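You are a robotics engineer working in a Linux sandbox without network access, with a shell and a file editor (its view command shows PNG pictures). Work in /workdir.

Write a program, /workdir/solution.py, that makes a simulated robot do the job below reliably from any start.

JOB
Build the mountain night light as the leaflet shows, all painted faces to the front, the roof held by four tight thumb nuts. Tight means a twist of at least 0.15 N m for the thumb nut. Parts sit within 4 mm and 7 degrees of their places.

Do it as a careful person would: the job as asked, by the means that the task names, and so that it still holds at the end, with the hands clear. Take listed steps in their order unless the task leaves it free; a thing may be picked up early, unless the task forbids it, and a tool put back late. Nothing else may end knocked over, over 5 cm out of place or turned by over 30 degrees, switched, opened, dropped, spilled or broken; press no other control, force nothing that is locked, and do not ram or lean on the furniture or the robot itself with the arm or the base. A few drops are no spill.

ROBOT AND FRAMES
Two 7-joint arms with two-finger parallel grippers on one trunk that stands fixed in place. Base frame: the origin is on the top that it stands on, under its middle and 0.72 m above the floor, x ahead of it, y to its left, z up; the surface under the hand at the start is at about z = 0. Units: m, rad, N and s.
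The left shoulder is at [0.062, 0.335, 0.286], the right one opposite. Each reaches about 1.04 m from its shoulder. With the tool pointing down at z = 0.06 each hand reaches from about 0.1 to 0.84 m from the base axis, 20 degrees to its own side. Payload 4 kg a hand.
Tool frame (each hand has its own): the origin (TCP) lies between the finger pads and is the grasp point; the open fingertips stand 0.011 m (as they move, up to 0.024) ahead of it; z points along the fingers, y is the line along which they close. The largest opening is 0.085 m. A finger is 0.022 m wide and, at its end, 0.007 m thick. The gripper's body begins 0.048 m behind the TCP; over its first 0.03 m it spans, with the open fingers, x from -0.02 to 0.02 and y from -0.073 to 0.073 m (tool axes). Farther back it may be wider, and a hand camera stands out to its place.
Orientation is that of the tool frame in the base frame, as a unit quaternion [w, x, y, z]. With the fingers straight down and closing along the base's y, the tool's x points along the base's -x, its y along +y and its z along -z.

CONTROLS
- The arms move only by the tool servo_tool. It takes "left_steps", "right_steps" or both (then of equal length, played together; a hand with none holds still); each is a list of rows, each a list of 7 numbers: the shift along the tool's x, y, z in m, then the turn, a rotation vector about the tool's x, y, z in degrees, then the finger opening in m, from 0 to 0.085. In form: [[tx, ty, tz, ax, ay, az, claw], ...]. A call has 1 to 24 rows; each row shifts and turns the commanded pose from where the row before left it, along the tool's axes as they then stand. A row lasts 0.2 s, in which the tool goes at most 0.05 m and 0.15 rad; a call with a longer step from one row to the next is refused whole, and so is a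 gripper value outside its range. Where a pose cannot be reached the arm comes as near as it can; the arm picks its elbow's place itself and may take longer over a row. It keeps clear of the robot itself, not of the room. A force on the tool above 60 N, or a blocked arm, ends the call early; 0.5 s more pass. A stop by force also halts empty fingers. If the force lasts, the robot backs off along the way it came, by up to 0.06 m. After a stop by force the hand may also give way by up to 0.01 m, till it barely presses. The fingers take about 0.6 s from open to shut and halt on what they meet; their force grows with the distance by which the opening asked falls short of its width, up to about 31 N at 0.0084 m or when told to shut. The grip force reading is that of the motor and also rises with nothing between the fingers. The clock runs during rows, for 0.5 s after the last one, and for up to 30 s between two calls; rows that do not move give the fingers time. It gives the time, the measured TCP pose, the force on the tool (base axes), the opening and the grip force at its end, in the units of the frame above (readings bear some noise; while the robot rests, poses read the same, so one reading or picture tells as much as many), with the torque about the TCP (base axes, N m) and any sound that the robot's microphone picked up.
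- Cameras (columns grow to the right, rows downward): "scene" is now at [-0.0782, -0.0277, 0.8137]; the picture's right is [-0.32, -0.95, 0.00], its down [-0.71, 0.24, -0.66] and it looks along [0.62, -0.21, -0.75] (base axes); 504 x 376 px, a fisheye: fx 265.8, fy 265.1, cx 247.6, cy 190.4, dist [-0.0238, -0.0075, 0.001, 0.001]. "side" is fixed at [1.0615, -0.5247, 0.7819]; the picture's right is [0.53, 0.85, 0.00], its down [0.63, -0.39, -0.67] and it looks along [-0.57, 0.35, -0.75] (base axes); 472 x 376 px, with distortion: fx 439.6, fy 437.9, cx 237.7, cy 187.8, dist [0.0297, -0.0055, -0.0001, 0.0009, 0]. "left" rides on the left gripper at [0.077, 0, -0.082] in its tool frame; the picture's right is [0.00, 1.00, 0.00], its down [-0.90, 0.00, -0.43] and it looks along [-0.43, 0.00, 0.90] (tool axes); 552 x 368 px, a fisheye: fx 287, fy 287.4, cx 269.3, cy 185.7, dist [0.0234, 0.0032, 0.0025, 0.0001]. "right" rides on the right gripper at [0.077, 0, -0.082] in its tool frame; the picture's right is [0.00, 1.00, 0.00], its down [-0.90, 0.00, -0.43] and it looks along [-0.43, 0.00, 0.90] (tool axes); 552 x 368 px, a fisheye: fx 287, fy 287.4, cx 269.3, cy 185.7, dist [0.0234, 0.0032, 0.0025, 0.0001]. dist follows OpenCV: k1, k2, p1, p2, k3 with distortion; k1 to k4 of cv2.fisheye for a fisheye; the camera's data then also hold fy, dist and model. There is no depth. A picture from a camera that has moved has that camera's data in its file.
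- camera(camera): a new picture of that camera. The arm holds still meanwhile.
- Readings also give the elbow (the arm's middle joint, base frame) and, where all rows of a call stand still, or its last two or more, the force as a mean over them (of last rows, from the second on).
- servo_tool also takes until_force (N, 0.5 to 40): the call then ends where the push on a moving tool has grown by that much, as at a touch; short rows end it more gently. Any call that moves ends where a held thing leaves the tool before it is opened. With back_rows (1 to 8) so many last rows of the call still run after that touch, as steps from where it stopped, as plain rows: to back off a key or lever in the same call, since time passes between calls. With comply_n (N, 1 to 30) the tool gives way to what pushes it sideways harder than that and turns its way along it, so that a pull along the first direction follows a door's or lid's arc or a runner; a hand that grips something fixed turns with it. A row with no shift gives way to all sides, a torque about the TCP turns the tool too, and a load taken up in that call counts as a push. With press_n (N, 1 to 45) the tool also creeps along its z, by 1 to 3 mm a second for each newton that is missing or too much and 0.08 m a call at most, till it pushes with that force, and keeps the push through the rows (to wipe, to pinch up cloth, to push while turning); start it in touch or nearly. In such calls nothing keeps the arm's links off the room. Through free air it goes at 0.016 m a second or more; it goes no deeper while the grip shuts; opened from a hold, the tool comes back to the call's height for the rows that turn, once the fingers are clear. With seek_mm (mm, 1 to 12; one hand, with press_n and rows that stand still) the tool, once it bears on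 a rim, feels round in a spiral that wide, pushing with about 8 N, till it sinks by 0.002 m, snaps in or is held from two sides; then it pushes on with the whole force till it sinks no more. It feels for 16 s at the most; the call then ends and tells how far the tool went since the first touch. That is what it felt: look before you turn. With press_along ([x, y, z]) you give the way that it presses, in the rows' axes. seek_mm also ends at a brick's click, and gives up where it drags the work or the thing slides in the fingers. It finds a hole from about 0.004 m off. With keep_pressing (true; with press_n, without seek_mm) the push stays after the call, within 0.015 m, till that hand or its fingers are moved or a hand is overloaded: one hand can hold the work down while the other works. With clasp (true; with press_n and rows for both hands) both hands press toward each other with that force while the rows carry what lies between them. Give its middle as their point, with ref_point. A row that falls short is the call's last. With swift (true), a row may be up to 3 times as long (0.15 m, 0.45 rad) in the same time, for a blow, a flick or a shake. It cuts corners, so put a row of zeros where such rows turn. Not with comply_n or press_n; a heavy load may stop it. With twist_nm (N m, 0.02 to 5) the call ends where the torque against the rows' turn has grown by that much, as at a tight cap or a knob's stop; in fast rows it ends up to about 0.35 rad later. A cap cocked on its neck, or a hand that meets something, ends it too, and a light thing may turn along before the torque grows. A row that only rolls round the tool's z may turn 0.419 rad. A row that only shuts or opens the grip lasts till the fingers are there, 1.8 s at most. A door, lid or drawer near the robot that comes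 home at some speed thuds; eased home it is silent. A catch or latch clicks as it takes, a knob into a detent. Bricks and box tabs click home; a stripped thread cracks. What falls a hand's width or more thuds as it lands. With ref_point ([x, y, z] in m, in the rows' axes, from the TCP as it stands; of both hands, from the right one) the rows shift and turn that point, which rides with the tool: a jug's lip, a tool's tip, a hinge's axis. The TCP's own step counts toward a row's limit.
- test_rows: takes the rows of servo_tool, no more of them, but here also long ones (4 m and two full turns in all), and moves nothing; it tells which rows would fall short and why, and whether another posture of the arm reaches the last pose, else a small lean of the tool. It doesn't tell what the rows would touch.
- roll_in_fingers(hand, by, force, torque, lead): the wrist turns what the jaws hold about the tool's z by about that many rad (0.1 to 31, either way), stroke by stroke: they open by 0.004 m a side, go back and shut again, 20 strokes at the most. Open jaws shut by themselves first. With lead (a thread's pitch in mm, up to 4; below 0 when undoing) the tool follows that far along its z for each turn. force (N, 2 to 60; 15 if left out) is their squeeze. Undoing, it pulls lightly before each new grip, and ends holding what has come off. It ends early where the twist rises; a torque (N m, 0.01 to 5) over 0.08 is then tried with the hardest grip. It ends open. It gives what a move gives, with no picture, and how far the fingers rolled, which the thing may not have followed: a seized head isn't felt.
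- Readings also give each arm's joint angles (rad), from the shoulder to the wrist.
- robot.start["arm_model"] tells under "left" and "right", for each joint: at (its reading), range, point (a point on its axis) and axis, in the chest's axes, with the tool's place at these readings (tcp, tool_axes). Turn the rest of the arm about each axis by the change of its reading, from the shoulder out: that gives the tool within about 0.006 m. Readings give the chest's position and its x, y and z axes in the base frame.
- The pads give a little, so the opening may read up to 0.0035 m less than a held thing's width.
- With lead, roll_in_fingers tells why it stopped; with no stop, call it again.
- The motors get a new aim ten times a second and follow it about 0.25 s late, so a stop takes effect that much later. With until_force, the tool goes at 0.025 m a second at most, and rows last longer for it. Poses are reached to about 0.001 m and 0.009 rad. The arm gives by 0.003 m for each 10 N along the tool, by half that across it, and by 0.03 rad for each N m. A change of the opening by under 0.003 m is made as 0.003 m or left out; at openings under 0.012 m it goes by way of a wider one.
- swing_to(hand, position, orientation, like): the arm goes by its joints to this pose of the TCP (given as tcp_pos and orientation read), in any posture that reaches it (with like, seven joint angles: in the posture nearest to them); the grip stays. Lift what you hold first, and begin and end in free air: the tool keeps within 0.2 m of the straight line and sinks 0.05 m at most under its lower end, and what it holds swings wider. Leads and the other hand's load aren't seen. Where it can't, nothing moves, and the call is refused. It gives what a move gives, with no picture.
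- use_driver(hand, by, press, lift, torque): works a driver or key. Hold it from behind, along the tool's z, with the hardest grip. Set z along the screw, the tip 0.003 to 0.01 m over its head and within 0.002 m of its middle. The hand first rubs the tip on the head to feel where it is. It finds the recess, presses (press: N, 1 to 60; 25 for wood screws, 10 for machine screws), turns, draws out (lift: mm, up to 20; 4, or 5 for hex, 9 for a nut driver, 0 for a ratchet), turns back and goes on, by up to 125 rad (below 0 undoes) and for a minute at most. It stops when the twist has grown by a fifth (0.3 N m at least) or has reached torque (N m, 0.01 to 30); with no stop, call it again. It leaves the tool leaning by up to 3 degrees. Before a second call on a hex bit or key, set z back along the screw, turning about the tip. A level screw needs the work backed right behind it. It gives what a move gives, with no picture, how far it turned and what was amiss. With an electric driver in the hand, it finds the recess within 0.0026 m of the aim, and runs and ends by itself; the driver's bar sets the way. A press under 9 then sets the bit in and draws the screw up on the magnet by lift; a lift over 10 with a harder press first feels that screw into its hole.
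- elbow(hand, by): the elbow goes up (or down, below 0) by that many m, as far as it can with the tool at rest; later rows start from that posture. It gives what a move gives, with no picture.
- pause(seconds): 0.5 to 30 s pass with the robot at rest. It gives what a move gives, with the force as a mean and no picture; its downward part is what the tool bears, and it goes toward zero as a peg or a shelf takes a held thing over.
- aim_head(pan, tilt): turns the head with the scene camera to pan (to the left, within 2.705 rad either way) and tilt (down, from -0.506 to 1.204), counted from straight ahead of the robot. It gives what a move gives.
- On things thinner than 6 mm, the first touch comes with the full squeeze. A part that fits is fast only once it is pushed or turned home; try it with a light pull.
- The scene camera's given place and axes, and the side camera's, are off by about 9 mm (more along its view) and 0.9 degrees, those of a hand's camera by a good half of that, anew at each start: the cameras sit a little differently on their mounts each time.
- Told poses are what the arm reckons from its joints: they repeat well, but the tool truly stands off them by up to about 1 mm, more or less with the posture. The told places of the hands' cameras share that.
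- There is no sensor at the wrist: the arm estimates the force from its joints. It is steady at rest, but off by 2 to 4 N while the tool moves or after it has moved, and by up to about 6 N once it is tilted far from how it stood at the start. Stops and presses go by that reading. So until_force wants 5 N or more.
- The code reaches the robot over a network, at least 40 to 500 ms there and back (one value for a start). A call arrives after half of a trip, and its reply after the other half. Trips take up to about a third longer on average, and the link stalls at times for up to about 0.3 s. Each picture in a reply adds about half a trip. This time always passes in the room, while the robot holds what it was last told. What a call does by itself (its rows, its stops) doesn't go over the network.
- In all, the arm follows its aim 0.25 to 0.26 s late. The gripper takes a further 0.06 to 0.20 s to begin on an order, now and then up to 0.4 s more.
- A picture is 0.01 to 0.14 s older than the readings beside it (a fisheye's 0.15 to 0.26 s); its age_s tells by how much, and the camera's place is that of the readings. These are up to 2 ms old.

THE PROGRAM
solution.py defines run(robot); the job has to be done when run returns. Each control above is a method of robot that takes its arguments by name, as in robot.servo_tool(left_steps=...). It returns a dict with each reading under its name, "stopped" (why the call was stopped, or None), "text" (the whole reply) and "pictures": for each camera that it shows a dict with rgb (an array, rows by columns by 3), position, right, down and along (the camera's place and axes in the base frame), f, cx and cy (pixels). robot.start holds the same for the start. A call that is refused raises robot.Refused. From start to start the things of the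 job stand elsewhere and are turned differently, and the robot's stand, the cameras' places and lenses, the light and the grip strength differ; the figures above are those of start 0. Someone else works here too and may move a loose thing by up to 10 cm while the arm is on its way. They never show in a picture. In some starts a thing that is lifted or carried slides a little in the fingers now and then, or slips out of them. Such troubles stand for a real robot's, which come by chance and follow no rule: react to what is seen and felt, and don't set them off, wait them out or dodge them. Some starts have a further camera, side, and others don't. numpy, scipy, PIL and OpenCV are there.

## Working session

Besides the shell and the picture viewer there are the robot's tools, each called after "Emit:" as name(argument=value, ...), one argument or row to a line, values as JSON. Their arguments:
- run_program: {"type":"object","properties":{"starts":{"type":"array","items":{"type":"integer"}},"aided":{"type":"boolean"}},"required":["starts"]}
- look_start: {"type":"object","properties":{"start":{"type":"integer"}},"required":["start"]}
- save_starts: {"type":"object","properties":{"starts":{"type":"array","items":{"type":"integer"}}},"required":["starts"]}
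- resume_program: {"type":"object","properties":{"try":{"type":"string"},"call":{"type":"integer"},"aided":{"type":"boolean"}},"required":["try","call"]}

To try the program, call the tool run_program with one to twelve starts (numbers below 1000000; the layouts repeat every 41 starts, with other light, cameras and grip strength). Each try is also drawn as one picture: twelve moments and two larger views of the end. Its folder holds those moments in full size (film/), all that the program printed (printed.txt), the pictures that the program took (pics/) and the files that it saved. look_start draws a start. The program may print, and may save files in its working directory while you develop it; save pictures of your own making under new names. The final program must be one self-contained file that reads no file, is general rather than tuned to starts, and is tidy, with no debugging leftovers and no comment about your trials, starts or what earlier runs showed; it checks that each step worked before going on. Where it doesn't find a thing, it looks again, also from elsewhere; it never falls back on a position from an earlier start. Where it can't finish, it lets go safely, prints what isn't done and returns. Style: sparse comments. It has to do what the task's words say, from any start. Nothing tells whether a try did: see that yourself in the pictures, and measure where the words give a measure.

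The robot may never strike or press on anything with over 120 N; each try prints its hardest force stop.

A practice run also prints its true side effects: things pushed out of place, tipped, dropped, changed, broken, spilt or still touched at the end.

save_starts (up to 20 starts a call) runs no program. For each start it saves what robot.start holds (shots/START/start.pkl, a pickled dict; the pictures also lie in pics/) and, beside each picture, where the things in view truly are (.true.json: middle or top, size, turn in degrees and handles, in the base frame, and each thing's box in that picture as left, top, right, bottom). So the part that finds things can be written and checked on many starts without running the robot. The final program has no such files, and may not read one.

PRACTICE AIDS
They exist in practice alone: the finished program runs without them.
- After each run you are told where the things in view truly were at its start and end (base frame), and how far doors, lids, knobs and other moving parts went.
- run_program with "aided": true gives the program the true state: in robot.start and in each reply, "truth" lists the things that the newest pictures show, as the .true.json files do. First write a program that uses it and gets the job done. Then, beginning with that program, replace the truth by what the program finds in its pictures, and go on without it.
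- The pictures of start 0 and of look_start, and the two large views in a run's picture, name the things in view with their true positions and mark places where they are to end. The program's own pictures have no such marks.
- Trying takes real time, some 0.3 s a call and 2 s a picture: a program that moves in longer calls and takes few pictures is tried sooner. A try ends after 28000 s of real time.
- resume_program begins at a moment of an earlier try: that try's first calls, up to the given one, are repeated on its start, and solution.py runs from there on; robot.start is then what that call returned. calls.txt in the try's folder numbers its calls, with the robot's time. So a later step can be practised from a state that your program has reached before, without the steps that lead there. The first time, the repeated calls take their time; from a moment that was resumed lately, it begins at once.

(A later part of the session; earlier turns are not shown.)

```bash
cd /workdir && cat src/20_vision.py
```

```text
WARM = (1.0, 0.0, -0.6)
LIGHT = (0.5, 0.4, 0.1)
BLUE = (0.0, 0.2, 0.8)
ANY = None
OPPONENTS = ((0.4, 0.4, 0.2), (1.5, -1.5, 0.0), (0.6, 0.6, -1.2))


def unit(v):
    return v / np.maximum(np.linalg.norm(v, axis=-1, keepdims=True), 1e-12)


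class Box:
    """Something that hides what lies behind it; its corners are in millimetres."""

    def __init__(self, pose, low, high):
        self.pose, self.low, self.high = pose, np.array(low) * MM, np.array(high) * MM

    def hides(self, eye, points):
        back = self.pose.inv()
        start = back(eye)
        way = back(points) - start
        way[abs(way) < 1e-12] = 1e-12
        a, b = (self.low - start) / way, (self.high - start) / way
        enter, leave = np.minimum(a, b).max(1), np.maximum(a, b).min(1)
        return (enter < leave) & (enter < 1) & (leave > 0)


class Shot:
    """A picture from a hand camera, whose true place differs from the told one by `mount`."""

    def __init__(self, picture, mount, tool, opening):
        axes = Rotation.from_matrix(np.array([picture["right"], picture["down"], picture["along"]]).T)
        self.told = Pose(picture["position"], axes.as_matrix())
        self.eye = self.told * mount
        self.tool = tool
        self.rgb = np.asarray(picture["rgb"], np.float32)
        self.focal = np.array([picture["f"], picture.get("fy", picture["f"])])
        self.centre = np.array([picture["cx"], picture["cy"]])
        self.dist = np.array(picture.get("dist", np.zeros(4)), float)
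        self.opening = opening
        self.channels = {}
        self.blockers = self.fingers()

    def fingers(self):
        half, tip = self.opening / 2, tip_at(self.opening)
        boxes = [Box(self.tool, (-22, -76, -80), (22, 76, -40))]
        for side in (self.tool, self.tool * place(yaw=180)):
            boxes += [Box(side, (-12.5, half - 1, tip - 40), (12.5, half + 15, tip + 1.5)),
                      Box(side, (-21, half - 1, -60), (21, half + 34, tip - 36)),
                      Box(side, (-15, half + 20, -60), (15, 76, tip - 46))]
        return boxes

    def channel(self, mix):
        if mix not in self.channels:
            self.channels[mix] = self.rgb @ np.array(mix, np.float32)
        return self.channels[mix]

    def project(self, points, eye=None):
        eye = eye or self.eye
        q = (points - eye.p) @ eye.R
        r = np.hypot(q[..., 0], q[..., 1])
        theta = np.arctan2(r, q[..., 2])
        t, k = theta * theta, self.dist
        scale = theta * (1 + t * (k[0] + t * (k[1] + t * (k[2] + t * k[3])))) / np.maximum(r, 1e-12)
        return q[..., :2] * scale[..., None] * self.focal + self.centre

    def sees(self, points, blockers=()):
        uv = self.project(points)
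        height, width = self.rgb.shape[:2]
        ok = (uv > 4).all(1) & (uv < [width - 5, height - 5]).all(1)
        for box in [*self.blockers, *blockers]:
            ok &= ~box.hides(self.eye.p, points)
        return ok

    def pixels(self, uv):
        i = np.rint(uv).astype(int).clip(0, np.array(self.rgb.shape[1::-1]) - 1)
        return i[..., 1], i[..., 0]

    def sample(self, mix, uv):
        if mix is ANY:
            return np.stack([self.sample(mix, uv) for mix in OPPONENTS], -1)
        return map_coordinates(self.channel(mix), [uv[..., 1], uv[..., 0]], order=1, mode="nearest")


class Edges:
    """Points on a thing's edges, with the direction along each edge and the one in which `mix` grows."""

    def __init__(self, mix, points, along, up):
        self.mix, self.points, self.along, self.up = mix, points, along, up


def rectangle(mix, x, y, z, length, width, dark=False, spacing=2.0, margin=1.3):
    points, along, up = [], [], []
    for normal, depth, span in (((1, 0), length, width), ((-1, 0), length, width),
                                ((0, 1), width, length), ((0, -1), width, length)):
        n = np.array([*normal, 0.0])
        t = np.array([-n[1], n[0], 0.0])
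        count = max(2, int((span - 2 * margin) / spacing))
        for s in np.linspace(margin - span / 2, span / 2 - margin, count):
            points.append(np.array([x, y, z]) + n * depth / 2 + t * s)
            along.append(t)
            up.append(n if dark else -n)
    return Edges(mix, np.array(points) * MM, np.array(along), np.array(up))


def circle(mix, x, y, z, diameter, dark=False, count=24):
    a = np.arange(count) * 2 * np.pi / count
    n = np.c_[np.cos(a), np.sin(a), 0 * a]
    points = np.array([x, y, z]) + n * diameter / 2
    return Edges(mix, points * MM, np.c_[-n[:, 1], n[:, 0], 0 * a], n if dark else -n)


def lines(mix, corners, z=0.0, spacing=1.5, margin=0.8):
    """Edges from corner to corner; `mix` grows to their right."""
    points, along = [], []
    corners = np.c_[corners, np.full(len(corners), z)]
    for a, b in zip(corners, corners[1:]):
        length = np.linalg.norm(b - a)
        for s in np.linspace(margin, length - margin, max(2, int(length / spacing))):
            points.append(a + (b - a) * s / length)
            along.append((b - a) / length)
    return Edges(mix, np.array(points) * MM, np.array(along), np.cross(along, [0, 0, 1]))


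def doubled(x, y):
    """A direction at twice its angle, which makes it equal to its opposite."""
    return np.array([x * x - y * y, 2 * x * y])


class Match:
    """Where the edges of a model were found in one shot."""

    def __init__(self, shot, model, pose, reach, blockers=(), contrast=9.0):
        self.shot = shot
        parts = []
        for index, edges in enumerate(model):
            world = pose(edges.points)
            seen = shot.sees(world, blockers)
            if not seen.any():
                continue
            world = world[seen]
            uv = shot.project(world)
            along = unit(shot.project(world + edges.along[seen] @ pose.R.T * 1e-4) - uv)
            up = shot.project(world + edges.up[seen] @ pose.R.T * 1e-4) - uv
            normal = np.c_[along[:, 1], -along[:, 0]]
            normal *= np.sign((normal * up).sum(1))[:, None]
            steps = np.arange(-reach - 1.25, reach + 1.3, 0.25)
            line = uv[:, None] + normal[:, None] * steps[None, :, None]
            profile = sum(shot.sample(edges.mix, line + d * along[:, None]) for d in (-0.7, 0.0, 0.7)) / 3
            rise, offsets = profile[:, 6:] - profile[:, :-6], steps[3:-3]
            if edges.mix is ANY:
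                rise = np.linalg.norm(rise, axis=-1)
            peak = (rise * np.exp(-0.5 * (offsets / (1.2 * reach)) ** 2)).argmax(1).clip(2, len(offsets) - 3)
            row = np.arange(len(peak))
            for _ in range(2):
                peak = (peak + np.sign(rise[row, peak + 1] - rise[row, peak - 1]).astype(int)
                        * (np.maximum(rise[row, peak + 1], rise[row, peak - 1]) > rise[row, peak])
                        ).clip(2, len(offsets) - 3)
            a, b, c = rise[row, peak - 2], rise[row, peak], rise[row, peak + 2]
            offset = offsets[peak] + 0.5 * np.clip(0.5 * (a - c) / np.minimum(a - 2 * b + c, -1e-6), -1, 1)
            found = (b > contrast) & (abs(offset) < reach - 0.1)
            parts.append((edges.points[seen], uv + normal * offset[:, None], normal, found, np.full(len(uv), index)))
        if not parts:
            parts = [(np.zeros((0, 3)), np.zeros((0, 2)), np.zeros((0, 2)), np.zeros(0, bool), np.zeros(0, int))]
        points, uv, normal, found, group = (np.concatenate(column) for column in zip(*parts))
        self.expected = np.bincount(group, minlength=len(model))
        self.points, self.uv, self.normal, self.group = points[found], uv[found], normal[found], group[found]

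    def errors(self, pose, eye=None):
        return ((self.shot.project(pose(self.points), eye) - self.uv) * self.normal).sum(1)


class Fit:
    """The pose that lays a model on its edges. `freedom` is the doubt about each of nudge()'s six numbers."""

    def __init__(self, shots, model, guess, freedom, blockers=(), reaches=(4, 2.5, 1.8), contrast=9.0):
        free = np.flatnonzero(freedom)
        doubt = np.array(freedom, float)[free]
        x = np.zeros(len(free) + len(model))

        def pose_of(x):
            v = np.zeros(6)
            v[free] = x[:len(free)]
            return guess * nudge(v)

        def errors(x):
            pose = pose_of(x)
            return np.concatenate([m.errors(pose) - x[len(free):][m.group] for m in matches])

        for reach in reaches:
            matches = [Match(shot, model, pose_of(x), reach, blockers, contrast) for shot in shots]
            for _ in range(3):
                e = errors(x)
                weight = 1 / (1 + (e / (0.25 * reach)) ** 2) / 0.4 ** 2
                slope = np.array([(errors(x + d) - e) / 0.01 for d in np.eye(len(x))[:len(free)] * 0.01]).T
                groups = np.concatenate([m.group for m in matches])
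                J = np.c_[slope.reshape(len(e), len(free)), -np.eye(len(model))[groups]]
                prior = np.r_[doubt, np.full(len(model), 0.15)] ** -2.0
                normal = J.T @ (J * weight[:, None]) + np.diag(prior)
                x = x - np.linalg.solve(normal, J.T @ (weight * e) + prior * x)
        self.pose, self.matches = pose_of(x), matches
        self.spread = np.zeros(6)
        self.spread[free] = np.sqrt(np.diag(np.linalg.inv(normal)))[:len(free)]
        self.good = np.bincount(groups[abs(errors(x)) < 0.8], minlength=len(model))
        self.expected = sum(m.expected for m in matches)
        self.share = self.good.sum() / max(self.expected.sum(), 1)


def candidates(shots, model, around, radius, yaws, count=3, blockers=(), cell=1.5):
    """The best upright poses of a model within `radius` mm of `around`, by the slopes of its level edges."""
    size = max(np.linalg.norm(edges.points[:, :2], axis=1).max() for edges in model) / MM
    border = int(size / cell) + 3
    half = int(radius / cell) + border
    ticks = np.arange(-half, half + 1) * cell * MM
    x, y = np.meshgrid(ticks, ticks)
    layers = {}
    for edges in model:
        layers.setdefault((edges.mix, round(edges.points[0, 2], 4)), []).append(edges)
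    slopes = {}
    for mix, z in layers:
        points = around(np.c_[x.ravel(), y.ravel(), np.full(x.size, z)])
        total, seen = np.zeros((2, *x.shape), np.float32), np.zeros(x.shape, np.float32)
        for shot in shots:
            visible = shot.sees(points, blockers).reshape(x.shape)
            flat = cv2.GaussianBlur(shot.sample(mix, shot.project(points).reshape(*x.shape, 2)), (0, 0), 0.7)
            slope = np.array([cv2.Sobel(flat, cv2.CV_32F, 1, 0), cv2.Sobel(flat, cv2.CV_32F, 0, 1)]) / 8
            if mix is ANY:
                slope = doubled(*slope).sum(-1)
                slope /= np.sqrt(np.hypot(*slope)) + 1e-6
            total += slope / (np.hypot(*slope) + 3.3 * cell) * visible
            seen += visible
        slopes[mix, z] = total / np.maximum(seen, max(1.0, len(shots) / 2))
    scores = []
    for yaw in yaws:
        R = place(yaw=yaw).R
        score = 0
        for key, group in layers.items():
            spot = np.rint(np.concatenate([e.points for e in group]) @ R.T / (cell * MM)).astype(int) + border
            up = np.concatenate([e.up for e in group]) @ R.T
            if key[0] is ANY:
                up = doubled(*up.T[:2]).T
            for axis in (0, 1):
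                kernel = np.zeros((2 * border + 1,) * 2, np.float32)
                np.add.at(kernel, (spot[:, 1], spot[:, 0]), up[:, axis])
                score = score + cv2.matchTemplate(slopes[key][axis], kernel, cv2.TM_CCORR)
        scores.append(score / sum(len(edges.points) for edges in model))
    best, which = np.max(scores, 0), np.argmax(scores, 0)
    peaks = np.argwhere(best == maximum_filter(best, size=int(8 / cell) * 2 + 1))
    peaks = sorted(peaks, key=lambda ij: -best[ij[0], ij[1]])[:count]
    middle = half - border
    return [(best[i, j], around * place((j - middle) * cell, (i - middle) * cell, 0, yaws[which[i, j]]))
            for i, j in peaks]


def calibrate(shots, model, guesses, height):
    """Finds the camera's place on its mount and the model's pose from shots taken with the wrist turned."""
    start = place(*guesses[0].p[:2] / MM, height, guesses[0].yaw)
    doubt = np.r_[6, 6, 6, 0.6, 0.6, 0.6, 50, 50, 0.5, 10, 0.5, np.tile([0.3] * 3 + [0.05] * 3, len(shots))]

    def unpack(x):
        mount = nudge(x[:6])
        eyes = [shot.told * mount * nudge(v) for shot, v in zip(shots, x[11:].reshape(-1, 6))]
        return mount, start * place(*x[6:10]), eyes

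    def residuals(x):
        _, pose, eyes = unpack(x)
        return np.concatenate([(m.errors(pose, eye) - x[10]) / 0.4 for m, eye in zip(matches, eyes)] + [x / doubt])

    matches = [Match(shot, model, guess, 2.0) for shot, guess in zip(shots, guesses)]
    x = least_squares(residuals, np.zeros(len(doubt)), x_scale=doubt, max_nfev=6).x
    for _ in range(2):
        _, pose, eyes = unpack(x)
        for shot, eye in zip(shots, eyes):
            shot.eye = eye
        matches = [Match(shot, model, pose, 1.8) for shot in shots]
        x = least_squares(residuals, x, x_scale=doubt, loss="soft_l1", max_nfev=8).x
    mount, pose, _ = unpack(x)
    for shot in shots:
        shot.eye = shot.told * mount
    return mount, pose, float(np.median(abs(residuals(x)))) * 0.4


def fit_in_hand(sheet, hold, shots, tools):
    """The tool's pose on a held sheet, from pictures that the other hand took with the tool at `tools`."""
    for shot, tool in zip(shots, tools):
        shot.eye, shot.blockers = hold * tool.inv() * shot.eye, []
    finger = hold * place(yaw=180 * (hold.inv()(shots[0].eye.p)[1] < 0)) * place(0, SHEET / 2, TIP, roll=-90)
    guess = candidates(shots, FINGER, finger, 4.5, [0.0], 1, cell=0.5)[0][1]
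    seen = Fit(shots, FINGER, guess, (0.4, 0.4, 0, 0, 0, 0), (), (1.8, 1.8), 3.0)
    for shot in shots:
        shot.eye = finger * seen.pose.inv() * shot.eye
        shot.blockers = [Box(hold, (-12.5, -10, -15), (12.5, 10, TIP + 1)), Box(hold, (-20, -30, -90), (20, 30, -15))]
    face = place(y=SHEET / 2 * np.sign(shots[0].eye.p[1]), roll=90)
    guesses = candidates(shots, sheet.model, face * place(y=-8), 24, np.arange(-16, 17, 1.0), cell=1.0)
    fit = max((Fit(shots, sheet.model, guess, (2, 2, 0, 0, 0, 2), (), (2.5, 1.8), 6.0) for _, guess in guesses),
              key=lambda fit: fit.share - 0.004 * sum(apart(face, fit.pose)))
    log("  in hand", show(finger.inv() * seen.pose)[:2], seen.share, show(fit.pose * face.inv())[::2], fit.share, fit.expected.sum())
    return face * fit.pose.inv() * hold if fit.share > 0.45 else hold
```

```bash
cd /workdir && cat src/40_job.py
```

```text
TRAVEL = 200.0
STROKE = 264.0
SIGHT = Pose(LENS.p).inv()
PECKS = [(0, 0), (0, 0), (-0.6, 0), (0.6, 0), (0, 0.6), (0, -0.6), (-0.6, 0.6), (0.6, -0.6), (-0.6, -0.6), (0.6, 0.6),
         (-1.3, 0), (1.3, 0), (0, 1.2), (0, -1.2)]


class Builder:
    def __init__(self, robot):
        self.robot = robot
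        self.things = new_things()
        self.base = self.things["base"]
        self.arm, self.idle = Arm(robot, "right"), Arm(robot, "left")
        self.part = self.hold = self.source = None
        self.survey = []
        self.spots = {}
        self.vacant = []
        self.posts = [post(*rod, ROD_TOP, 3) for rod in RODS]

    # Looking

    def look_at(self, spot, height, leans=LEANS):
        """A picture from `height` millimetres over a spot, with the hand heading as the spot does."""
        poses = [spot * place(z=height, pitch=-lean) * DOWN * SIGHT for lean in leans]
        pose = min((pose.at_height(max(pose.p[2], TRAVEL * MM)) for pose in poses), key=self.arm.strain)
        self.arm.travel(self.arm.within_reach(pose, easy=True), TRAVEL)
        return self.arm.look()

    def find_base(self):
        for x, y, yaw in ((480, -100, 0), (420, -250, 0), (420, 20, 30), (340, -100, 0), (600, -120, 0)):
            spot = place(x, y, BASE_TOP, yaw)
            shot = self.look_at(spot, 400, (15, 20, 25))
            for _, guess in candidates([shot], self.base.model, spot, 220, np.arange(0, 360, 3.0)):
                fit = Fit([shot], self.base.model, guess, (4, 4, 6, 1, 1, 3))
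                if fit.share > 0.7 and fit.expected.sum() > 400:
                    self.base.pose = place(*fit.pose.p[:2] / MM, BASE_TOP, fit.pose.yaw)
                    return
        raise Trouble("the base is not in sight")

    def calibrate(self):
        middle = self.base.pose.yaw + self.arm.sense * self.arm.turn_to(self.base.pose * DOWN)[1]
        shots, guesses = [], []
        for yaw, lean, swing, height in ((0, 0, -14, 290), (-90, 10, -10, 250), (-45, -12, -30, 250),
                                         (45, 20, 10, 250), (90, 10, -10, 250)):
            spot = place(*self.base.pose.p / MM, middle + yaw)
            shot = self.look_at(spot * place(-height * np.tan(np.radians(swing))), height, (lean,))
            for _, guess in candidates([shot], self.base.model, self.base.pose, 130, np.arange(-45, 46, 3.0), 1):
                fit = Fit([shot], self.base.model, guess, (4, 4, 6, 1, 1, 3))
                if fit.share > 0.6:
                    shots.append(shot)
                    guesses.append(fit.pose)
        if len(shots) < 4:
            raise Trouble("the base was seen too seldom to place the camera")
        mount, pose, error = calibrate(shots, self.base.model, guesses, BASE_TOP)
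        log("calibrated", self.arm.side, len(shots), error, show(mount), show(pose))
        if error > 0.25:
            raise Trouble("the pictures of the base disagree")
        self.arm.mount, self.base.pose = mount, pose

    def prepare(self):
        self.idle.park()
        self.find_base()
        corners = [self.base.pose * place(x, y) * grip() for x in (-260, 300) for y in (-130, 110)]
        if sum(map(self.idle.strain, corners)) < sum(map(self.arm.strain, corners)):
            self.arm.park()
            self.arm, self.idle = self.idle, self.arm
            self.arm.travel(self.arm.within_reach((self.base.pose * DOWN).at_height(0.36)), 360)
        self.calibrate()
        self.look_round(0)
        self.arm.raise_elbow()

    def look_round(self, turn):
        """Pictures of the whole mat, from other places at each turn."""
        x, y = ((0, -20), (-40, -90), (40, 50))[turn % 3]
        self.survey = [self.look_at(self.base.pose * place(along + x, y), 330, (15, 20, 25))
                       for along in (-210, -30, 130, 270)]
        self.spots = {}

    def look_closely(self, point):
        """Pictures of a place from all sides."""
        arm, shots = self.arm, []
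        spot = place(*point / MM, np.degrees(np.arctan2(*(point - arm.shoulder)[1::-1])))
        middle = arm.sense * arm.turn_to(spot * DOWN)[1]
        for yaw in (-140, -70, 0, 70, 140):
            poses = [spot * place(pitch=lean) * place(yaw=middle + yaw) * place(130, 0, 270) * DOWN * SIGHT
                     for lean in (0, 6, -6, 12, -12, 18, 24)]
            poses = [pose.at_height(max(pose.p[2], TRAVEL * MM)) for pose in poses]
            pose = min(poses, key=lambda pose: round(apart(pose, arm.within_reach(pose, easy=True))[0]))
            arm.travel(arm.within_reach(pose, easy=True), TRAVEL)
            arm.raise_elbow()
            shots.append(arm.look())
        return shots

    def sighted(self, fit, share):
        return fit.share > share and fit.expected.sum() > 24 and (fit.good >= 0.6 * share * fit.expected).all()

    def search(self, thing):
        """The places where the survey seems to show a thing, the likeliest first."""
        yaws = np.arange(-thing.symmetry / 2, thing.symmetry / 2, 3.0) if thing.symmetry else [0.0]
        around, found = self.base.pose.at_height(thing.top * MM), []
        for score, guess in candidates(self.survey, thing.model, around, 420, yaws, 3 if thing.symmetry else 10):
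            fit = Fit(self.survey, thing.model, guess, (3, 3, 0, 0, 0, 3 * bool(thing.symmetry)), thing.blockers(guess))
            x, y, _ = (self.base.pose.inv() * fit.pose).p / MM
            log("  search", thing.name, score, show(self.base.pose.inv() * fit.pose), fit.share, fit.good, fit.expected)
            if self.sighted(fit, 0.55) and (abs(x) > 95 or abs(y) > 75):
                alike = not thing.symmetry and fit.share > 0.82
                found.append(((-1, np.hypot(x, y)) if alike else (-fit.share, 0), fit.pose))
        return [pose for _, pose in sorted(found, key=lambda entry: entry[0])]

    def refit(self, thing, shot, share=0.6):
        """Corrects a thing's pose by a picture and tells whether the thing is there."""
        blockers = thing.blockers(thing.pose)
        if self.arm.holding:
            blockers.append(Box(shot.tool * self.hold.inv(), *self.part.box))
        fit = Fit([shot], thing.model, thing.pose, (2, 2, 0.3, 0, 0, 1.0 * bool(thing.symmetry)), blockers)
        log("  refit", thing.name, show(thing.pose.inv() * fit.pose), fit.share, fit.expected.sum(), fit.spread)
        if fit.share < share or fit.expected.sum() < 30:
            return False
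        shift, turn = apart(thing.pose, fit.pose)
        if thing is self.base and shift < 1.0 and turn < 0.5:
            fit = Fit([shot], thing.model, thing.pose, (0.12, 0.12, 0.1, 0, 0, 0.03), blockers, (2.5, 1.8))
        thing.pose = fit.pose.at_height(thing.top * MM)
        return bool(thing.symmetry) or self.sighted(fit, share)

    def locate(self, thing, over=Pose(), height=270):
        """Finds a thing with a look from straight above, and looks round for it if it is not where expected."""
        for turn in range(4):
            if thing.pose is not None and self.refit(thing, self.look_at(thing.pose * over, height)):
                return
            if thing.name not in self.spots and self.survey:
                self.spots[thing.name] = self.search(thing)
            while self.spots.get(thing.name):
                thing.pose = self.spots[thing.name].pop(0)
                if self.refit(thing, self.look_at(thing.pose * over, height)):
                    return
            thing.pose = None
            if turn < 3:
                self.look_round(turn)
        raise Trouble(f"the {thing.name} is not in sight")

    def find_base_again(self):
        shot = self.look_at(self.base.pose * place(30), 420)
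        last = self.base.pose
        for _, self.base.pose in candidates([shot], self.base.model, last, 130, np.arange(-45, 46, 3.0)):
            if self.refit(self.base, shot, 0.5):
                return
        self.base.pose = last
        raise Trouble("the base is not in sight")

    def watch_base(self, look):
        """Corrects the base's pose by the picture that `look` takes of it, wherever it now stands."""
        if not self.refit(self.base, look()):
            self.find_base_again()
            if not self.refit(self.base, look(), 0.5):
                raise Trouble("the base is not clearly seen")

    def inspect(self):
        """Shows the held part to the other hand's camera, to learn how it now sits in the fingers."""
        arm, eye = self.arm, self.idle
        spot = place(*self.base.pose.p[:2] / MM, BASE_TOP + ROD_TOP + 20, eye.rest.yaw)
        shown = min((spot * place(z=self.part.hang, yaw=side) * self.hold for side in (90, -90)),
                    key=lambda pose: abs(arm.turn_to(pose)[0]) + 100 * max(0.0, abs(arm.turn_to(pose)[1]) - 165))
        arm.travel(shown, shown.p[2] / MM)
        eye.travel(spot * place(220, 0, 140, pitch=40) * DOWN * SIGHT, 400)
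        shots = []
        for pose in (shown, shown.raised(60)):
            arm.move(pose)
            shots.append(eye.look())
            arm.read(eye.reply)
            shots[-1].carrier = arm.pose
        eye.park()
        self.dev_save(shots)

    # Handling

    def choose(self, holds, *poses, avoid=()):
        """The grip with which the arm reaches a part's poses most easily and keeps clear of what is built."""
        arm, points = self.arm, self.base.pose(np.vstack(self.posts))

        def cost(hold):
            tools = [pose * hold for pose in poses]
            twist = max(abs(arm.turn_to(tool)[1]) for tool in tools)
            room = min(gap(tool, points) for tool in tools)
            crowded = sum((abs(tools[0].inv()(other.p)[:2]) < [27 * MM, 45 * MM]).all() for other in avoid)
            return (max(map(arm.strain, tools)) + 3 * max(0.0, 6 - room) + 100 * (room < 1) + 30 * crowded
                    + max(0.0, twist - 160) / 10)

        hold = min(holds, key=cost)
        log("  chose", show(hold), cost(hold))
        if cost(hold) > 60:
            raise Trouble("the hand cannot get at it")
        return hold

    def take(self, part, source, hold):
        """Grips a part and lifts it free."""
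        arm, pose = self.arm, source * hold
        clear = part.height + TIP - hold.p[2] / MM + 10
        arm.claw = (part.width + 10) * MM
        arm.travel(pose.raised(clear + 8), TRAVEL)
        arm.raise_elbow()
        arm.move(pose.raised(clear))
        if arm.feel(pose, 9, step=5):
            raise Trouble("the fingers met something")
        arm.jaws(0)
        log("  gripped", show(pose.inv() * arm.pose), arm.width, arm.squeeze, arm.force)
        if abs(arm.width - part.width) > 1.5:
            arm.jaws(max(arm.width + 4, part.width + 10))
            raise Trouble("the fingers did not close on it")
        arm.holding = arm.width
        arm.heed()
        x, _, z = hold.R.T @ ((source.inv() * arm.pose).p - hold.p) / MM
        tilt = rotvec(hold.R.T @ source.R.T @ arm.pose.R)[1]
        self.part, self.source, self.hold = part, source, hold * place(x, 0, z, pitch=np.degrees(tilt))
        arm.move(arm.aim.raised(24), step=8)
        self.dev_taken()

    def let_go(self):
        self.arm.jaws(self.part.width + 8)
        self.arm.move(self.arm.aim.raised(self.part.height + TIP - self.hold.p[2] / MM + 10), step=10)

    def height_over(self, pose):
        return (self.arm.pose.p[2] - pose.p[2]) / MM

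    def bring(self, seat, rim):
        """Carries the held part over its seat on the base and gives the tool's pose with the part home."""
        arm = self.arm
        height = BASE_TOP + ROD_TOP + 20 + self.part.hang + self.hold.p[2] / MM

        def home():
            return self.base.pose * seat * self.hold

        def look():
            arm.travel(home().at_height(height * MM), height)
            return arm.look()

        if self.part is NUT:
            self.watch_base(lambda: self.look_at(self.base.pose * place(40), 400))
        elif self.part is not ROOF:
            self.watch_base(look)
        if self.part in (NUT, ROOF):
            arm.travel(home().at_height(height * MM), height)
        elif self.part is not PILLAR:
            arm.move(home().raised(rim + 18), step=20)
            self.refit(self.base, arm.look(), 0.8)
        arm.move(home().raised(rim + 14), step=5)
        return home()

    def lower(self, home, rim, rest, pecks):
        """Feels the held part past a rim, down to `rest` mm over its seat, and tells whether it got there."""
        arm = self.arm
        for x, y in pecks:
            goal = Pose(home.p + self.base.pose.R @ [x * MM, y * MM, 0], home.R)
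            arm.move(goal.at_height(arm.aim.p[2]))
            for force in (5, 8, 10):
                arm.feel(goal.raised(rest - 3), force)
                height = self.height_over(home)
                log("  entry", (x, y), force, (arm.pose.p - home.p) / MM @ self.base.pose.R, arm.force)
                if height < rest + 1.6:
                    return True
                if height > rim - 1.5:
                    break
                arm.move(goal.raised(height + 1))
            arm.move(goal.raised(max(height, rim) + 3), step=4)
            if height > rim + 2:
                break
        return False

    def insert(self, seat, rim, rest=0.0):
        for pecks in (PECKS[:6], PECKS[:6], PECKS):
            if self.lower(self.bring(seat, rim), rim, rest, pecks):
                return
            self.inspect()
        raise Trouble("it does not go in")

    def fill(self, name, seat, box):
        self.base.load[name] = (seat, *box)
        self.base.model = base_model(self.base.load)

    def set_sheet(self, name):
        sheet, arm = SHEETS[name], self.arm
        rack, slot = self.things[sheet.rack], sheet.slot
        if "screen" in name:
            slot = min((slot, slot * place(yaw=180)), key=lambda s: abs(arm.turn_to(self.base.pose * s * DOWN)[1]))
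        if not arm.holding:
            self.locate(rack, place(45, np.clip(sheet.stall.p[1] / MM, -70, 70)))
            source = rack.pose * sheet.stall
            self.take(sheet, source, self.choose(sheet.holds, source, self.base.pose * slot))
        self.insert(slot, TAB)
        self.let_go()
        del rack.load[name]
        self.fill(name, slot, sheet.box)

    def set_bar(self):
        """The bar goes in leaning back, clear of the mountain, and rights itself when it is let go."""
        bar, arm = self.things["light bar"], self.arm
        x, y, _, _ = SLOTS["light bar"]
        slot = place(x, y - 7.7, -0.5, roll=-16) * place(0, 7.5, BAR.hang)
        if not arm.holding:
            self.locate(bar, place(20))
            self.take(BAR, bar.pose, self.choose(grips(8, -9, (8, 12), (0,)), bar.pose, self.base.pose * slot))
        self.insert(slot, 4.4, 0.3)
        arm.jaws(arm.width + 4)
        arm.move(arm.aim * place(z=-16), step=3)
        arm.move(arm.aim * place(z=-70), step=20)
        seat = self.base.pose * place(x, y, BAR.hang - TAB)
        fit = Fit([self.look_at(seat * place(40), 250)], bar.model, seat, (1, 1, 5, 0, 5, 0.5))
        log("  bar", show(seat.inv() * fit.pose), fit.share)
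        if fit.share < 0.6 or apart(seat, fit.pose)[0] > 4.2:
            raise Trouble("it did not drop into its pocket")
        self.fill("light bar", place(x, y), ((-45, -8, 0), (45, 8, 18)))

    def set_pillar(self, rod):
        pillar, arm, seat = self.things["pillar"], self.arm, place(*rod, PILLAR_TOP)
        if not arm.holding:
            self.locate(pillar, height=190)
            poses = pillar.pose, pillar.pose.raised(30), self.base.pose * seat.raised(35)
            self.take(PILLAR, pillar.pose, self.choose(grips(0, -18, yaws=(0,)), *poses))
        self.insert(seat, ROD_TOP, ROD_TOP - 6)
        arm.feel(arm.aim.at_height((self.base.pose * seat * self.hold).raised(23).p[2]), 8, step=5)
        self.let_go()
        self.vacant.append(pillar.pose)
        pillar.pose = None
        self.fill(rod, seat, PILLAR.box)

    def set_roof(self):
        roof, seat = self.things["roof"], place(z=ROOF_TOP)
        if not self.arm.holding:
            self.watch_base(lambda: self.look_at(self.base.pose * place(60), 290))
            self.locate(roof, place(60))
            poses = roof.pose, roof.pose.raised(150), self.base.pose * seat.raised(20)
            self.take(ROOF, roof.pose, self.choose(grips(0, 5, yaws=(0,)), *poses))
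        self.insert(seat, ROD_TOP - PILLAR_TOP)
        self.let_go()
        self.base.model, self.base.load = roof_model(ROOF_TOP), {}
        self.posts.append(np.array([(x, y, ROOF_TOP - z) for x in range(-90, 91, 10)
                                    for y in range(-70, 71, 10) for z in (0, 30, 60)]) * MM)

    def twists(self, count):
        """The torque against some small turns, by the wrist's reading and by how far the wrist lags."""
        arm, readings = self.arm, []
        for _ in range(count):
            arm.send(arm.rows_round(4, step=2))
            readings.append((arm.twist, wrap(arm.pose.yaw - arm.aim.yaw) / 1.5))
        log("  twists", np.mean(readings, 0), np.array(readings).T.round(2).tolist(), arm.squeeze)
        return np.mean(readings)

    def stroke(self, start, opening, sink):
        """Grips the nut, turns it and goes back with open fingers."""
        arm = self.arm
        arm.send(arm.rows_to(start) + arm.rows_still(opening) + arm.rows_round(STROKE, sink))
        log("  stroke", (arm.pose.p - start.p) / MM @ self.base.pose.R, arm.force, arm.twist, wrap(arm.pose.yaw - arm.aim.yaw) / 1.5, arm.width, arm.squeeze)
        gripped = abs(arm.width - NUT.width) < 1.5
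        arm.send(arm.rows_still(32) + arm.rows_round(-STROKE, -sink))
        arm.heed()
        if not gripped:
            raise Trouble("the fingers missed the nut")

    def pull_tight(self):
        """Turns the nut with the hardest grip and tells whether it resists till the pads slip round it."""
        arm = self.arm
        arm.send(arm.rows_round(8, step=4))
        free = self.twists(6)
        arm.jaws(0)
        felt = []
        while len(felt) < 4 and max(felt, default=0) < 0.3:
            felt.append(self.twists(3) - free)
        arm.send(arm.rows_still(32) + arm.rows_round(-32 - 12 * len(felt)))
        log("  tight?", np.mean(felt), max(felt))
        return np.mean(felt) > 0.08

    def rod_seat(self, rod):
        """The pose of a nut that is screwed down, with the heading at which the wrist begins a stroke."""
        seat = place(*rod, NUT_TOP)
        wrist = self.arm.turn_to(self.base.pose * seat * DOWN)[1]
        return seat * place(yaw=self.arm.sense * wrist + STROKE / 2)

    def set_nut(self, rod):
        nut = self.things["nut"]
        if not self.arm.holding:
            self.locate(nut)
            holds = [grip(0, 2.5 + abs(lean) / 8 - NUT.hang, lean, yaw) for lean in LEANS
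                     for yaw in (0, 30, -30, 60, -60, 90, -90)]
            self.take(NUT, nut.pose, self.choose(holds, nut.pose, nut.pose.raised(30), avoid=self.spots["nut"]))
            heading = place(yaw=self.hold.yaw)
            self.source, self.hold = self.source * heading, heading.inv() * self.hold
        self.insert(self.rod_seat(rod), ROD_TOP - ROOF_TOP, 7)
        self.arm.jaws(32)
        nut.pose = None

    def tighten(self, rod):
        arm = self.arm
        start = (self.base.pose * self.rod_seat(rod) * grip(0, 5 - NUT.hang))
        if apart(arm.aim, start)[0] > 20:
            arm.claw = 32 * MM
            self.watch_base(lambda: self.look_at(self.base.pose * place(40), 400))
            start = (self.base.pose * self.rod_seat(rod) * grip(0, 5 - NUT.hang))
            arm.travel(start.raised(25), TRAVEL)
        arm.move(start, step=5, turn=4)
        for count in range(1, 16):
            self.stroke(start, 20.5, 2.0 if count < 3 else 1.0)
            if count >= 9 and self.pull_tight():
                break
        else:
            raise Trouble("the nut does not come tight")
        arm.move(start.raised(20), step=10)
        arm.jaws(14)
        arm.feel(start.raised(5), 5)
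        proud = self.height_over(start) + 5 - NUT.hang
        log("  proud", proud, arm.force)
        arm.move(start.raised(35), step=10)
        if proud > 2:
            raise Trouble("the nut is not down on the roof")
        self.base.load[rod] = (place(*rod, NUT_TOP), *NUT.box)

    def steps(self):
        sheets = [(name, self.set_sheet, name) for name in SHEETS]
        yield "survey", self.prepare
        yield from sheets[:7]
        yield "light bar", self.set_bar
        yield from sheets[7:]
        for number, rod in enumerate(RODS, 1):
            yield f"pillar {number}", self.set_pillar, rod
        yield "roof", self.set_roof
        for number, rod in enumerate(RODS, 1):
            yield f"nut {number}", self.set_nut, rod
            yield f"tightening nut {number}", self.tighten, rod

    def back_off(self):
        """Draws both hands out of the work."""
        for arm in (self.idle, self.arm):
            for _ in range(3):
                try:
                    if arm is self.idle:
                        arm.park()
                    else:
                        arm.move(arm.within_reach(arm.aim.raised(30)), step=10)
                        arm.raise_elbow()
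                    break
                except Trouble:
                    continue

    def attempt(self, step, *details):
        for left in range(4, -1, -1):
            try:
                if self.arm.reversed and not self.arm.holding:
                    self.arm.park()
                return step(*details)
            except Trouble as trouble:
                log("TROUBLE", trouble)
                self.back_off()
                if not left:
                    raise
```

```bash
cd /workdir && cat src/25_stray.py src/dev.py tools/build.sh
```

```text
FACE = place(roll=90)


def slopes(picture):
    return np.array([cv2.Sobel(picture, cv2.CV_32F, 1, 0), cv2.Sobel(picture, cv2.CV_32F, 0, 1)]) / 8


def likeness(rgb, tint):
    """How alike some colours are to a tint, which is the log of green over red and of blue over green."""
    off = np.diff(np.log(rgb + 10), axis=-1) - tint
    return np.exp(-0.5 * (off ** 2).sum(-1) / (0.08 + 0.2 * np.hypot(*tint)) ** 2)


class Relief:
    """The heights round a place, in millimetres, for each square millimetre."""

    def __init__(self, centre, radius):
        self.corner, self.size = centre[:2] / MM - radius, 2 * radius
        self.cells = np.dstack(np.meshgrid(*[np.arange(self.size) + 0.5] * 2)) + self.corner
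        self.heights = np.zeros((self.size, self.size), np.float32)

    def index(self, points):
        i = (points[..., :2] / MM - self.corner).astype(int).clip(0, self.size - 1)
        return i[..., 1], i[..., 0]

    def add_floor(self, shots, tint, height):
        points = np.dstack([self.cells, np.full_like(self.heights, height)]) * MM
        votes = sum(likeness(shot.rgb[shot.pixels(shot.project(points))], tint) > 0.5 for shot in shots)
        self.heights = np.maximum(self.heights, height * cv2.medianBlur(np.float32(votes >= 2), 5))

    def add_box(self, box):
        local = (self.cells * MM - box.pose.p[:2]) @ box.pose.R[:2, :2]
        inside = ((local > box.low[:2]) & (local < box.high[:2])).all(-1)
        self.heights[inside] = np.maximum(self.heights[inside], (box.pose.p[2] + box.high[2]) / MM)

    def add_points(self, points):
        np.maximum.at(self.heights, self.index(points), points[:, 2] / MM)

    def widened(self, millimetres):
        wider = copy(self)
        disc = cv2.getStructuringElement(cv2.MORPH_ELLIPSE, (2 * millimetres + 1,) * 2)
        wider.heights = cv2.dilate(self.heights, disc)
        return wider

    def under(self, points):
        """How far some points stand over it."""
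        return points[..., 2] / MM - self.heights[self.index(points)]


def edge_cloud(shots, centre, radius):
    """Points on the edges round a place, at the heights at which the shots agree best."""
    area = Relief(centre, radius)
    coarse = area.cells[2::5, 2::5]
    pictures = [cv2.GaussianBlur(shot.rgb @ np.float32(OPPONENTS).T, (0, 0), 0.6) for shot in shots]
    best, crest = np.zeros_like(area.heights), np.zeros(area.heights.shape, bool)
    for z in np.arange(-6.0, 165.0):
        points = np.dstack([coarse, np.full(coarse.shape[:2], z)]) * MM
        signs = total = 0
        for shot, picture in zip(shots, pictures):
            uv = cv2.resize(np.float32(shot.project(points)), best.shape)
            slope = np.dstack(slopes(cv2.remap(picture, uv, None, cv2.INTER_LINEAR, borderMode=cv2.BORDER_REPLICATE)))
            total = total + slope
            signs = signs + slope / np.sqrt(np.einsum("ijk,ijk->ij", slope, slope) + 36)[..., None]
        accord, strength = (np.sqrt(np.einsum("ijk,ijk->ij", v, v)) / len(shots) for v in (signs, total))
        support = cv2.GaussianBlur(accord ** 4, (0, 0), 1.5)
        better = support > best
        best[better], area.heights[better] = support[better], z
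        crest[better] = ((accord > 0.7) & (strength > 0.8 * cv2.dilate(strength, None)))[better]
    points = np.c_[area.cells[crest], area.heights[crest]] * MM
    return points[KDTree(points).query_ball_point(points, 4 * MM, return_length=True) >= 7]


def frames(x, y):
    z = unit(np.cross(x, y))
    return np.stack([unit(x), np.cross(z, unit(x)), z], -1)


class Search:
    """Seeks a part's flat outline, in any attitude, in several shots. Poses are arrays of places and axes."""

    def __init__(self, shots, part, relief=None):
        self.shots, self.part, self.relief = shots, part, relief
        self.points, self.along, self.inward = (np.concatenate([getattr(edges, name) for edges in part.outline])
                                                for name in ("points", "along", "up"))
        self.tensors = [np.dstack(doubled(*slopes(shot.rgb @ np.float32(OPPONENTS).T)).sum(-1)) for shot in shots]
        self.tints = [np.array([likeness(shot.rgb, tint) for tint in part.tints]) for shot in shots]
        self.random = np.random.default_rng(0)

    def ignore(self, points):
        for shot, tensor in zip(self.shots, self.tensors):
            mask = np.zeros(tensor.shape[:2], np.uint8)
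            mask[shot.pixels(shot.project(points))] = 1
            tensor[cv2.dilate(mask, None, iterations=2) > 0] = 0

    def standing(self, seat):
        """The score and the pose of a sheet that stands, or leans a little, with its tab hidden in a seat."""
        poses = [seat * place(0, 0, -TAB / 2, roll=lean) * place(z=TAB / 2) * FACE for lean in np.arange(-9, 9.1, 0.5)]
        score = self.scores(np.array([pose.p for pose in poses]), np.array([pose.R for pose in poses]), 1.1, 90, 0.0)
        return score.max(), poses[score.argmax()]

    def scores(self, p, R, blur, count, lowest=-1.0):
        some = np.linspace(0, len(self.points), count, endpoint=False).astype(int)
        some = some[self.points[some, 1] >= lowest]
        world, along, inward = (v[some] @ R.transpose(0, 2, 1) for v in (self.points, self.along, self.inward))
        world, total, weight = world + p[:, None], 0, 0
        for shot, tensor, tints in zip(self.shots, self.tensors, self.tints):
            field = cv2.GaussianBlur(tensor, (0, 0), blur)
            size = np.linalg.norm(field, axis=-1)
            field /= (0.5 * size + 0.5 * cv2.dilate(size, None) + 30)[..., None]
            facing = (unit(shot.eye.p - p) * R[:, :, 2]).sum(1, keepdims=True)
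            near = world + (R[:, :, 2] * np.sign(facing))[:, None] * self.part.rim / 2 * MM
            uv, ahead, inside = (shot.project(near + shift * MM) for shift in (0, along, 3 * inward))
            length = np.linalg.norm(ahead - uv, axis=-1) + 1e-9
            edge = np.maximum(-(doubled(*(ahead - uv).T).T * field[shot.pixels(uv)]).sum(-1), 0) / length
            tint = tints[(((facing > 0) & (self.points[some, 1] >= 0)).astype(int), *shot.pixels(inside))]
            clear = np.minimum(abs(facing) / 0.3, 1)
            total, weight = total + clear * edge * (0.3 + 0.7 * tint), weight + clear * length + 0.05
        if self.relief:
            total = total * np.clip((self.relief.under(world) - 2 * abs(R[:, 2, 2:])) / 3 + 1.1, -1, 1)
        return total.sum(1) / weight.sum(1)

    def guesses(self, cloud, odds, count):
        """Poses that lay some edge of the outline along some edge of the cloud."""
        random = self.random
        first, second = random.choice(len(cloud), (2, count), p=odds / odds.sum())
        on = random.integers(len(self.points), size=count)
        signs = random.choice([-1, 1], (2, count, 1))
        ways = np.array([np.linalg.svd(cloud[near] - cloud[near].mean(0))[2][0]
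                         for near in KDTree(cloud).query_ball_point(cloud, 7 * MM)])[first]
        planes = unit(np.array([cloud[second] - cloud[first], np.cross(ways, [0, 0, 1]), 0 * ways + [0, 0, 1], 0 * ways]))
        across = np.choose(random.integers(4, size=(count, 1)), planes) + random.normal(0, 0.05, (count, 3))
        own = frames(self.along[on], np.cross([0, 0, 1], self.along[on]))
        R = frames(ways * signs[0], across * signs[1]) @ own.transpose(0, 2, 1)
        return cloud[first] - np.einsum("nij,nj->ni", R, self.points[on]), R

    def best(self, p, R):
        """Breeds better poses from the best of some guesses; gives the winner's score and pose."""
        order = np.argsort(-np.concatenate([self.scores(p[n:n + 5000], R[n:n + 5000], 2.2, 30)
                                            for n in range(0, len(p), 5000)]))
        middle, radius = self.points.mean(0), self.points.std(0).max()
        for keep, stride, blur in ((400, 2.5, 2.2), (300, 2, 2.2), (200, 1.5, 1.6), (150, 1.5, 1.6), (100, 1, 1.1),
                                   (60, 1, 1.1), (40, 0.7, 0.8), (20, 0.5, 0.8), (12, 0.4, 0.8), (8, 0.3, 0.8)):
            brood = min(10000 // keep, 200)
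            p, R = (np.repeat(v[order[:keep]], brood, 0) for v in (p, R))
            noise = self.random.normal(0, stride * MM, (len(p), 6)) * (np.arange(len(p)) % brood > 0)[:, None]
            turned = Rotation.from_rotvec(noise[:, 3:] / radius).as_matrix() @ R
            p, R = p + noise[:, :3] + (R - turned) @ middle, turned
            score = self.scores(p, R, blur, 50).reshape(-1, brood)
            order = (score.argmax(1) + brood * np.arange(len(score)))[np.argsort(-score.max(1))]
        return score.max(), Pose(p[order[0]], R[order[0]])


# ---- development hooks ----
import pickle, json, time, os, traceback
np.set_printoptions(suppress=True, precision=2, linewidth=170)
def show(p): return np.r_[p.p*1000,Rotation.from_matrix(p.R).as_euler('ZYX',degrees=True)].round(2)
SPY=None
LOGF=None
def log(*a):
    global LOGF
    LOGF=LOGF or open('log.txt','w')
    print(f"[{SPY.n} {SPY.t:.0f}s]" if SPY else "", *[round(float(v),2) if isinstance(v,(float,np.floating)) else v for v in a], file=LOGF, flush=True)
class Spy:
    def __init__(s,robot,n=0):
        s.truths=[]; s.r=robot; s.side='right'; s.n=n; s.t=robot.start['t']; s.start=robot.start; s.Refused=robot.Refused; s.trace=open('trace.txt','w')
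    def __getattr__(s,name):
        f=getattr(s.r,name)
        def call(**k):
            r=f(**k); s.n+=1; s.t=r.get('t',s.t)
            if name=='roll_in_fingers': s.last_stop=r.get('stopped')
            o={a:(len(b) if a.endswith('steps') else b) for a,b in k.items()}
            side='left' if 'left_steps' in k or k.get('hand')=='left' else 'right' if 'right_steps' in k or k.get('hand')=='right' else getattr(s,'side','right')
            s.side=side
            notes=[l for l in r['text'].split('\n') if not l.startswith(('left_','right_','chest','head pan','t:'))]
            print(s.n,s.t,name,o,*[r.get(side+'_'+q) for q in ('tcp_pos','wrist_force','torque','gripper_width','grasp_force','joint angles')],r.get('stopped'),notes if name!='camera' else '',file=s.trace,flush=True)
            if name=='camera': s.truths.append(r.get('truth'))
            if s.t>DEV.get('cap',2300): raise RuntimeError('dev time cap')
            if r.get('truth') and name=='camera': print('    truth',[(t['name'],t['centre'],t['yaw'],t['tilt']) for t in r['truth']],file=s.trace,flush=True)
            return r
        return call
def dump_state(b,name):
    d=dict(b.__dict__); d.pop('robot'); d['part']=None; arms={}
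    for k,v in list(d.items()):
        if isinstance(v,Arm):
            a=dict(v.__dict__); a.pop('robot'); a['reply']=None; arms[k]=a; d.pop(k)
    for s in d.get('survey',[]): s.channels={}
    def enc(o):
        if type(o).__name__ in ('Pose','Thing','Edges','Box','Shot','Sheet','Part'): return {'__c':type(o).__name__,'id':id(o),'d':enc(o.__dict__)}
        if isinstance(o,dict): return {k:enc(v) for k,v in o.items()}
        if isinstance(o,(list,tuple)): return type(o)(enc(v) for v in o)
        return o
    pickle.dump((enc(d),enc(arms),SPY.n),open(f'state_{name.replace(" ","_")}.pkl','wb'))
def load_state(b,path):
    seen={}
    def dec(o):
        if isinstance(o,dict) and '__c' in o:
            if o['id'] not in seen:
                x=object.__new__(globals()[o['__c']]); seen[o['id']]=x; x.__dict__.update(dec(o['d']))
            return seen[o['id']]
        if isinstance(o,dict): return {k:dec(v) for k,v in o.items()}
        if isinstance(o,(list,tuple)): return type(o)(dec(v) for v in o)
        return o
    d,arms,n=pickle.load(open(path,'rb')); d=dec(d); arms=dec(arms)
    fresh=new_things()
    b.__dict__.update(d)
    if 'posts' not in d: b.survey=[]; b.spots={}
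    for k,t in b.things.items():
        if k in fresh and k!='base': t.model,t.top=fresh[k].model,fresh[k].top
    for k,a in arms.items():
        arm=Arm(b.robot,a['side']); arm.mount,arm.aim,arm.claw=a['mount'],a['aim'],a['claw']; arm.holding=a.get('holding'); setattr(b,k,arm)
    return n
STEP=None
def dev_save(b,shots,kind='insp',**more):
    pack=lambda s: dict(rgb=s.rgb.astype(np.uint8),told=(s.told.p,s.told.R),tool=(s.tool.p,s.tool.R),focal=s.focal,centre=s.centre,dist=s.dist,opening=s.opening,carrier=(s.carrier.p,s.carrier.R) if getattr(s,'carrier',None) else None)
    pickle.dump(dict(step=STEP,hold=b.hold and (b.hold.p,b.hold.R),shots=[pack(s) for s in shots],mount=(b.arm.mount.p,b.arm.mount.R),truth=SPY.truths[-len(shots):],
        things={k:(t.pose and (t.pose.p,t.pose.R),list(t.load)) for k,t in b.things.items()},**more),open(f'{kind}_{SPY.n:04d}.pkl','wb'))
def dev_taken(b):
    if DEV.get('inspect') and not STEP.startswith(('right','pillar 2','pillar 3','nut 2','nut 3')): b.inspect()
def dev_undo(b,rod):
    arm=b.arm; start=b.base.pose*b.rod_seat(rod)*grip(0,5-NUT.hang)*place(yaw=140)
    arm.claw=.032; arm.move(start.raised(25)); arm.move(start,step=5)
    for opening in (32,0):
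        arm.jaws(opening); T=[]
        for i in range(10 if opening else 24):
            arm.send(arm.rows_round(-2,step=1)); T.append((arm.twist,wrap(arm.pose.yaw-arm.aim.yaw)/1.5))
        log('  undo',opening,np.mean(T,0),np.array(T).T.round(2).tolist())
    arm.send(arm.rows_round(70)); arm.jaws(32); arm.move(arm.aim.raised(35))
class Dropped(Exception): pass
def drop_now(b,rng):
    arm=b.arm; rows=arm.rows_to(arm.within_reach(arm.aim.raised(150)),30); k=rng.integers(0,3)
    for r in rows[k:]: r[6]=(b.part.width+6)*MM
    arm.claw=rows[-1][6]; arm.holding=None; arm.send(rows); arm.heed(); log('dropped at row',k)
def drops(b):
    global STEP
    rng=np.random.default_rng(int(b.base.pose.p[0]*1e6))
    fig=rng.choice(['pine','tent','cabin']); panel=rng.choice(['title plate','forest','hill','mountain','sky','left screen'],p=[.15,.15,.15,.15,.2,.2])
    def taken(b):
        if STEP in (fig,panel,'light bar','pillar 1','roof','nut 1'): drop_now(b,rng); raise Dropped
    Builder.dev_taken=taken
    names=list(SHEETS); todo=[n for n in names[:names.index(panel)+1] if SHEETS[n].rack=='panel rack']+[fig,'light bar','pillar 1','roof','nut 1']
    steps={n:s for n,*s in b.steps() if n in todo}
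    order=[n for n in steps if n not in('pillar 1','roof')]+['roof','pillar 1']
    for name in order:
        STEP=name; dump_state(b,name); log('==',name)
        try: b.attempt(*steps[name])
        except Dropped:
            b.arm.claw=.085; dump_state(b,'after '+name); log('== after',name); dev_save(b,b.look_closely(b.source.at_height(.025).p),'drop',source=(b.source.p,b.source.R))
        except Trouble as e: log('GAVE UP',e)
    print(fig,panel)
Builder.dev_save=dev_save; Builder.dev_taken=dev_taken
def run(robot):
    global SPY,STEP
    t0=time.time(); cfg=DEV
    SPY=Spy(robot); b=Builder(SPY); skip=cfg.get('from')
    if skip: SPY.n=load_state(b,f"/workdir/runs/{cfg['run']}/state_{skip.replace(' ','_')}.pkl")
    try:
        SPY.side=b.arm.side; STEP=skip
        if cfg.get('alone'): return globals()[cfg['alone']](b)
        for name,*step in b.steps():
            if skip and name!=skip: continue
            skip=None; STEP=name
            if cfg.get('only') and not name.startswith(tuple(cfg['only'])): continue
            if name==cfg.get('until'): dump_state(b,name); log('STOP before',name); break
            dump_state(b,name); log('==',name)
            b.attempt(*step)
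            if name=='survey' and cfg.get('experiment'): return globals()[cfg['experiment']](b)
        else:
            if cfg.get('undo'): dev_undo(b,RODS[-1])
            print('ALL DONE')
        b.arm.travel(b.arm.aim.raised(60),TRAVEL); b.look_at(b.base.pose*place(40),400)
    except Exception: log(traceback.format_exc()); print(STEP,traceback.format_exc()[-200:])
    log('real',time.time()-t0)
#!/bin/bash
# usage: build.sh final | build.sh '{"run":"007_start0","from":"hill","until":"sky"}'
cd /workdir
if [ "$1" = final ]; then cat src/[1-4]*.py src/90_run.py > solution.py
else cat src/[1-4]*.py src/dev.py > solution.py; echo "DEV=${1:-{\}}" >> solution.py; fi
python3 -m py_compile solution.py && wc -l solution.py
```

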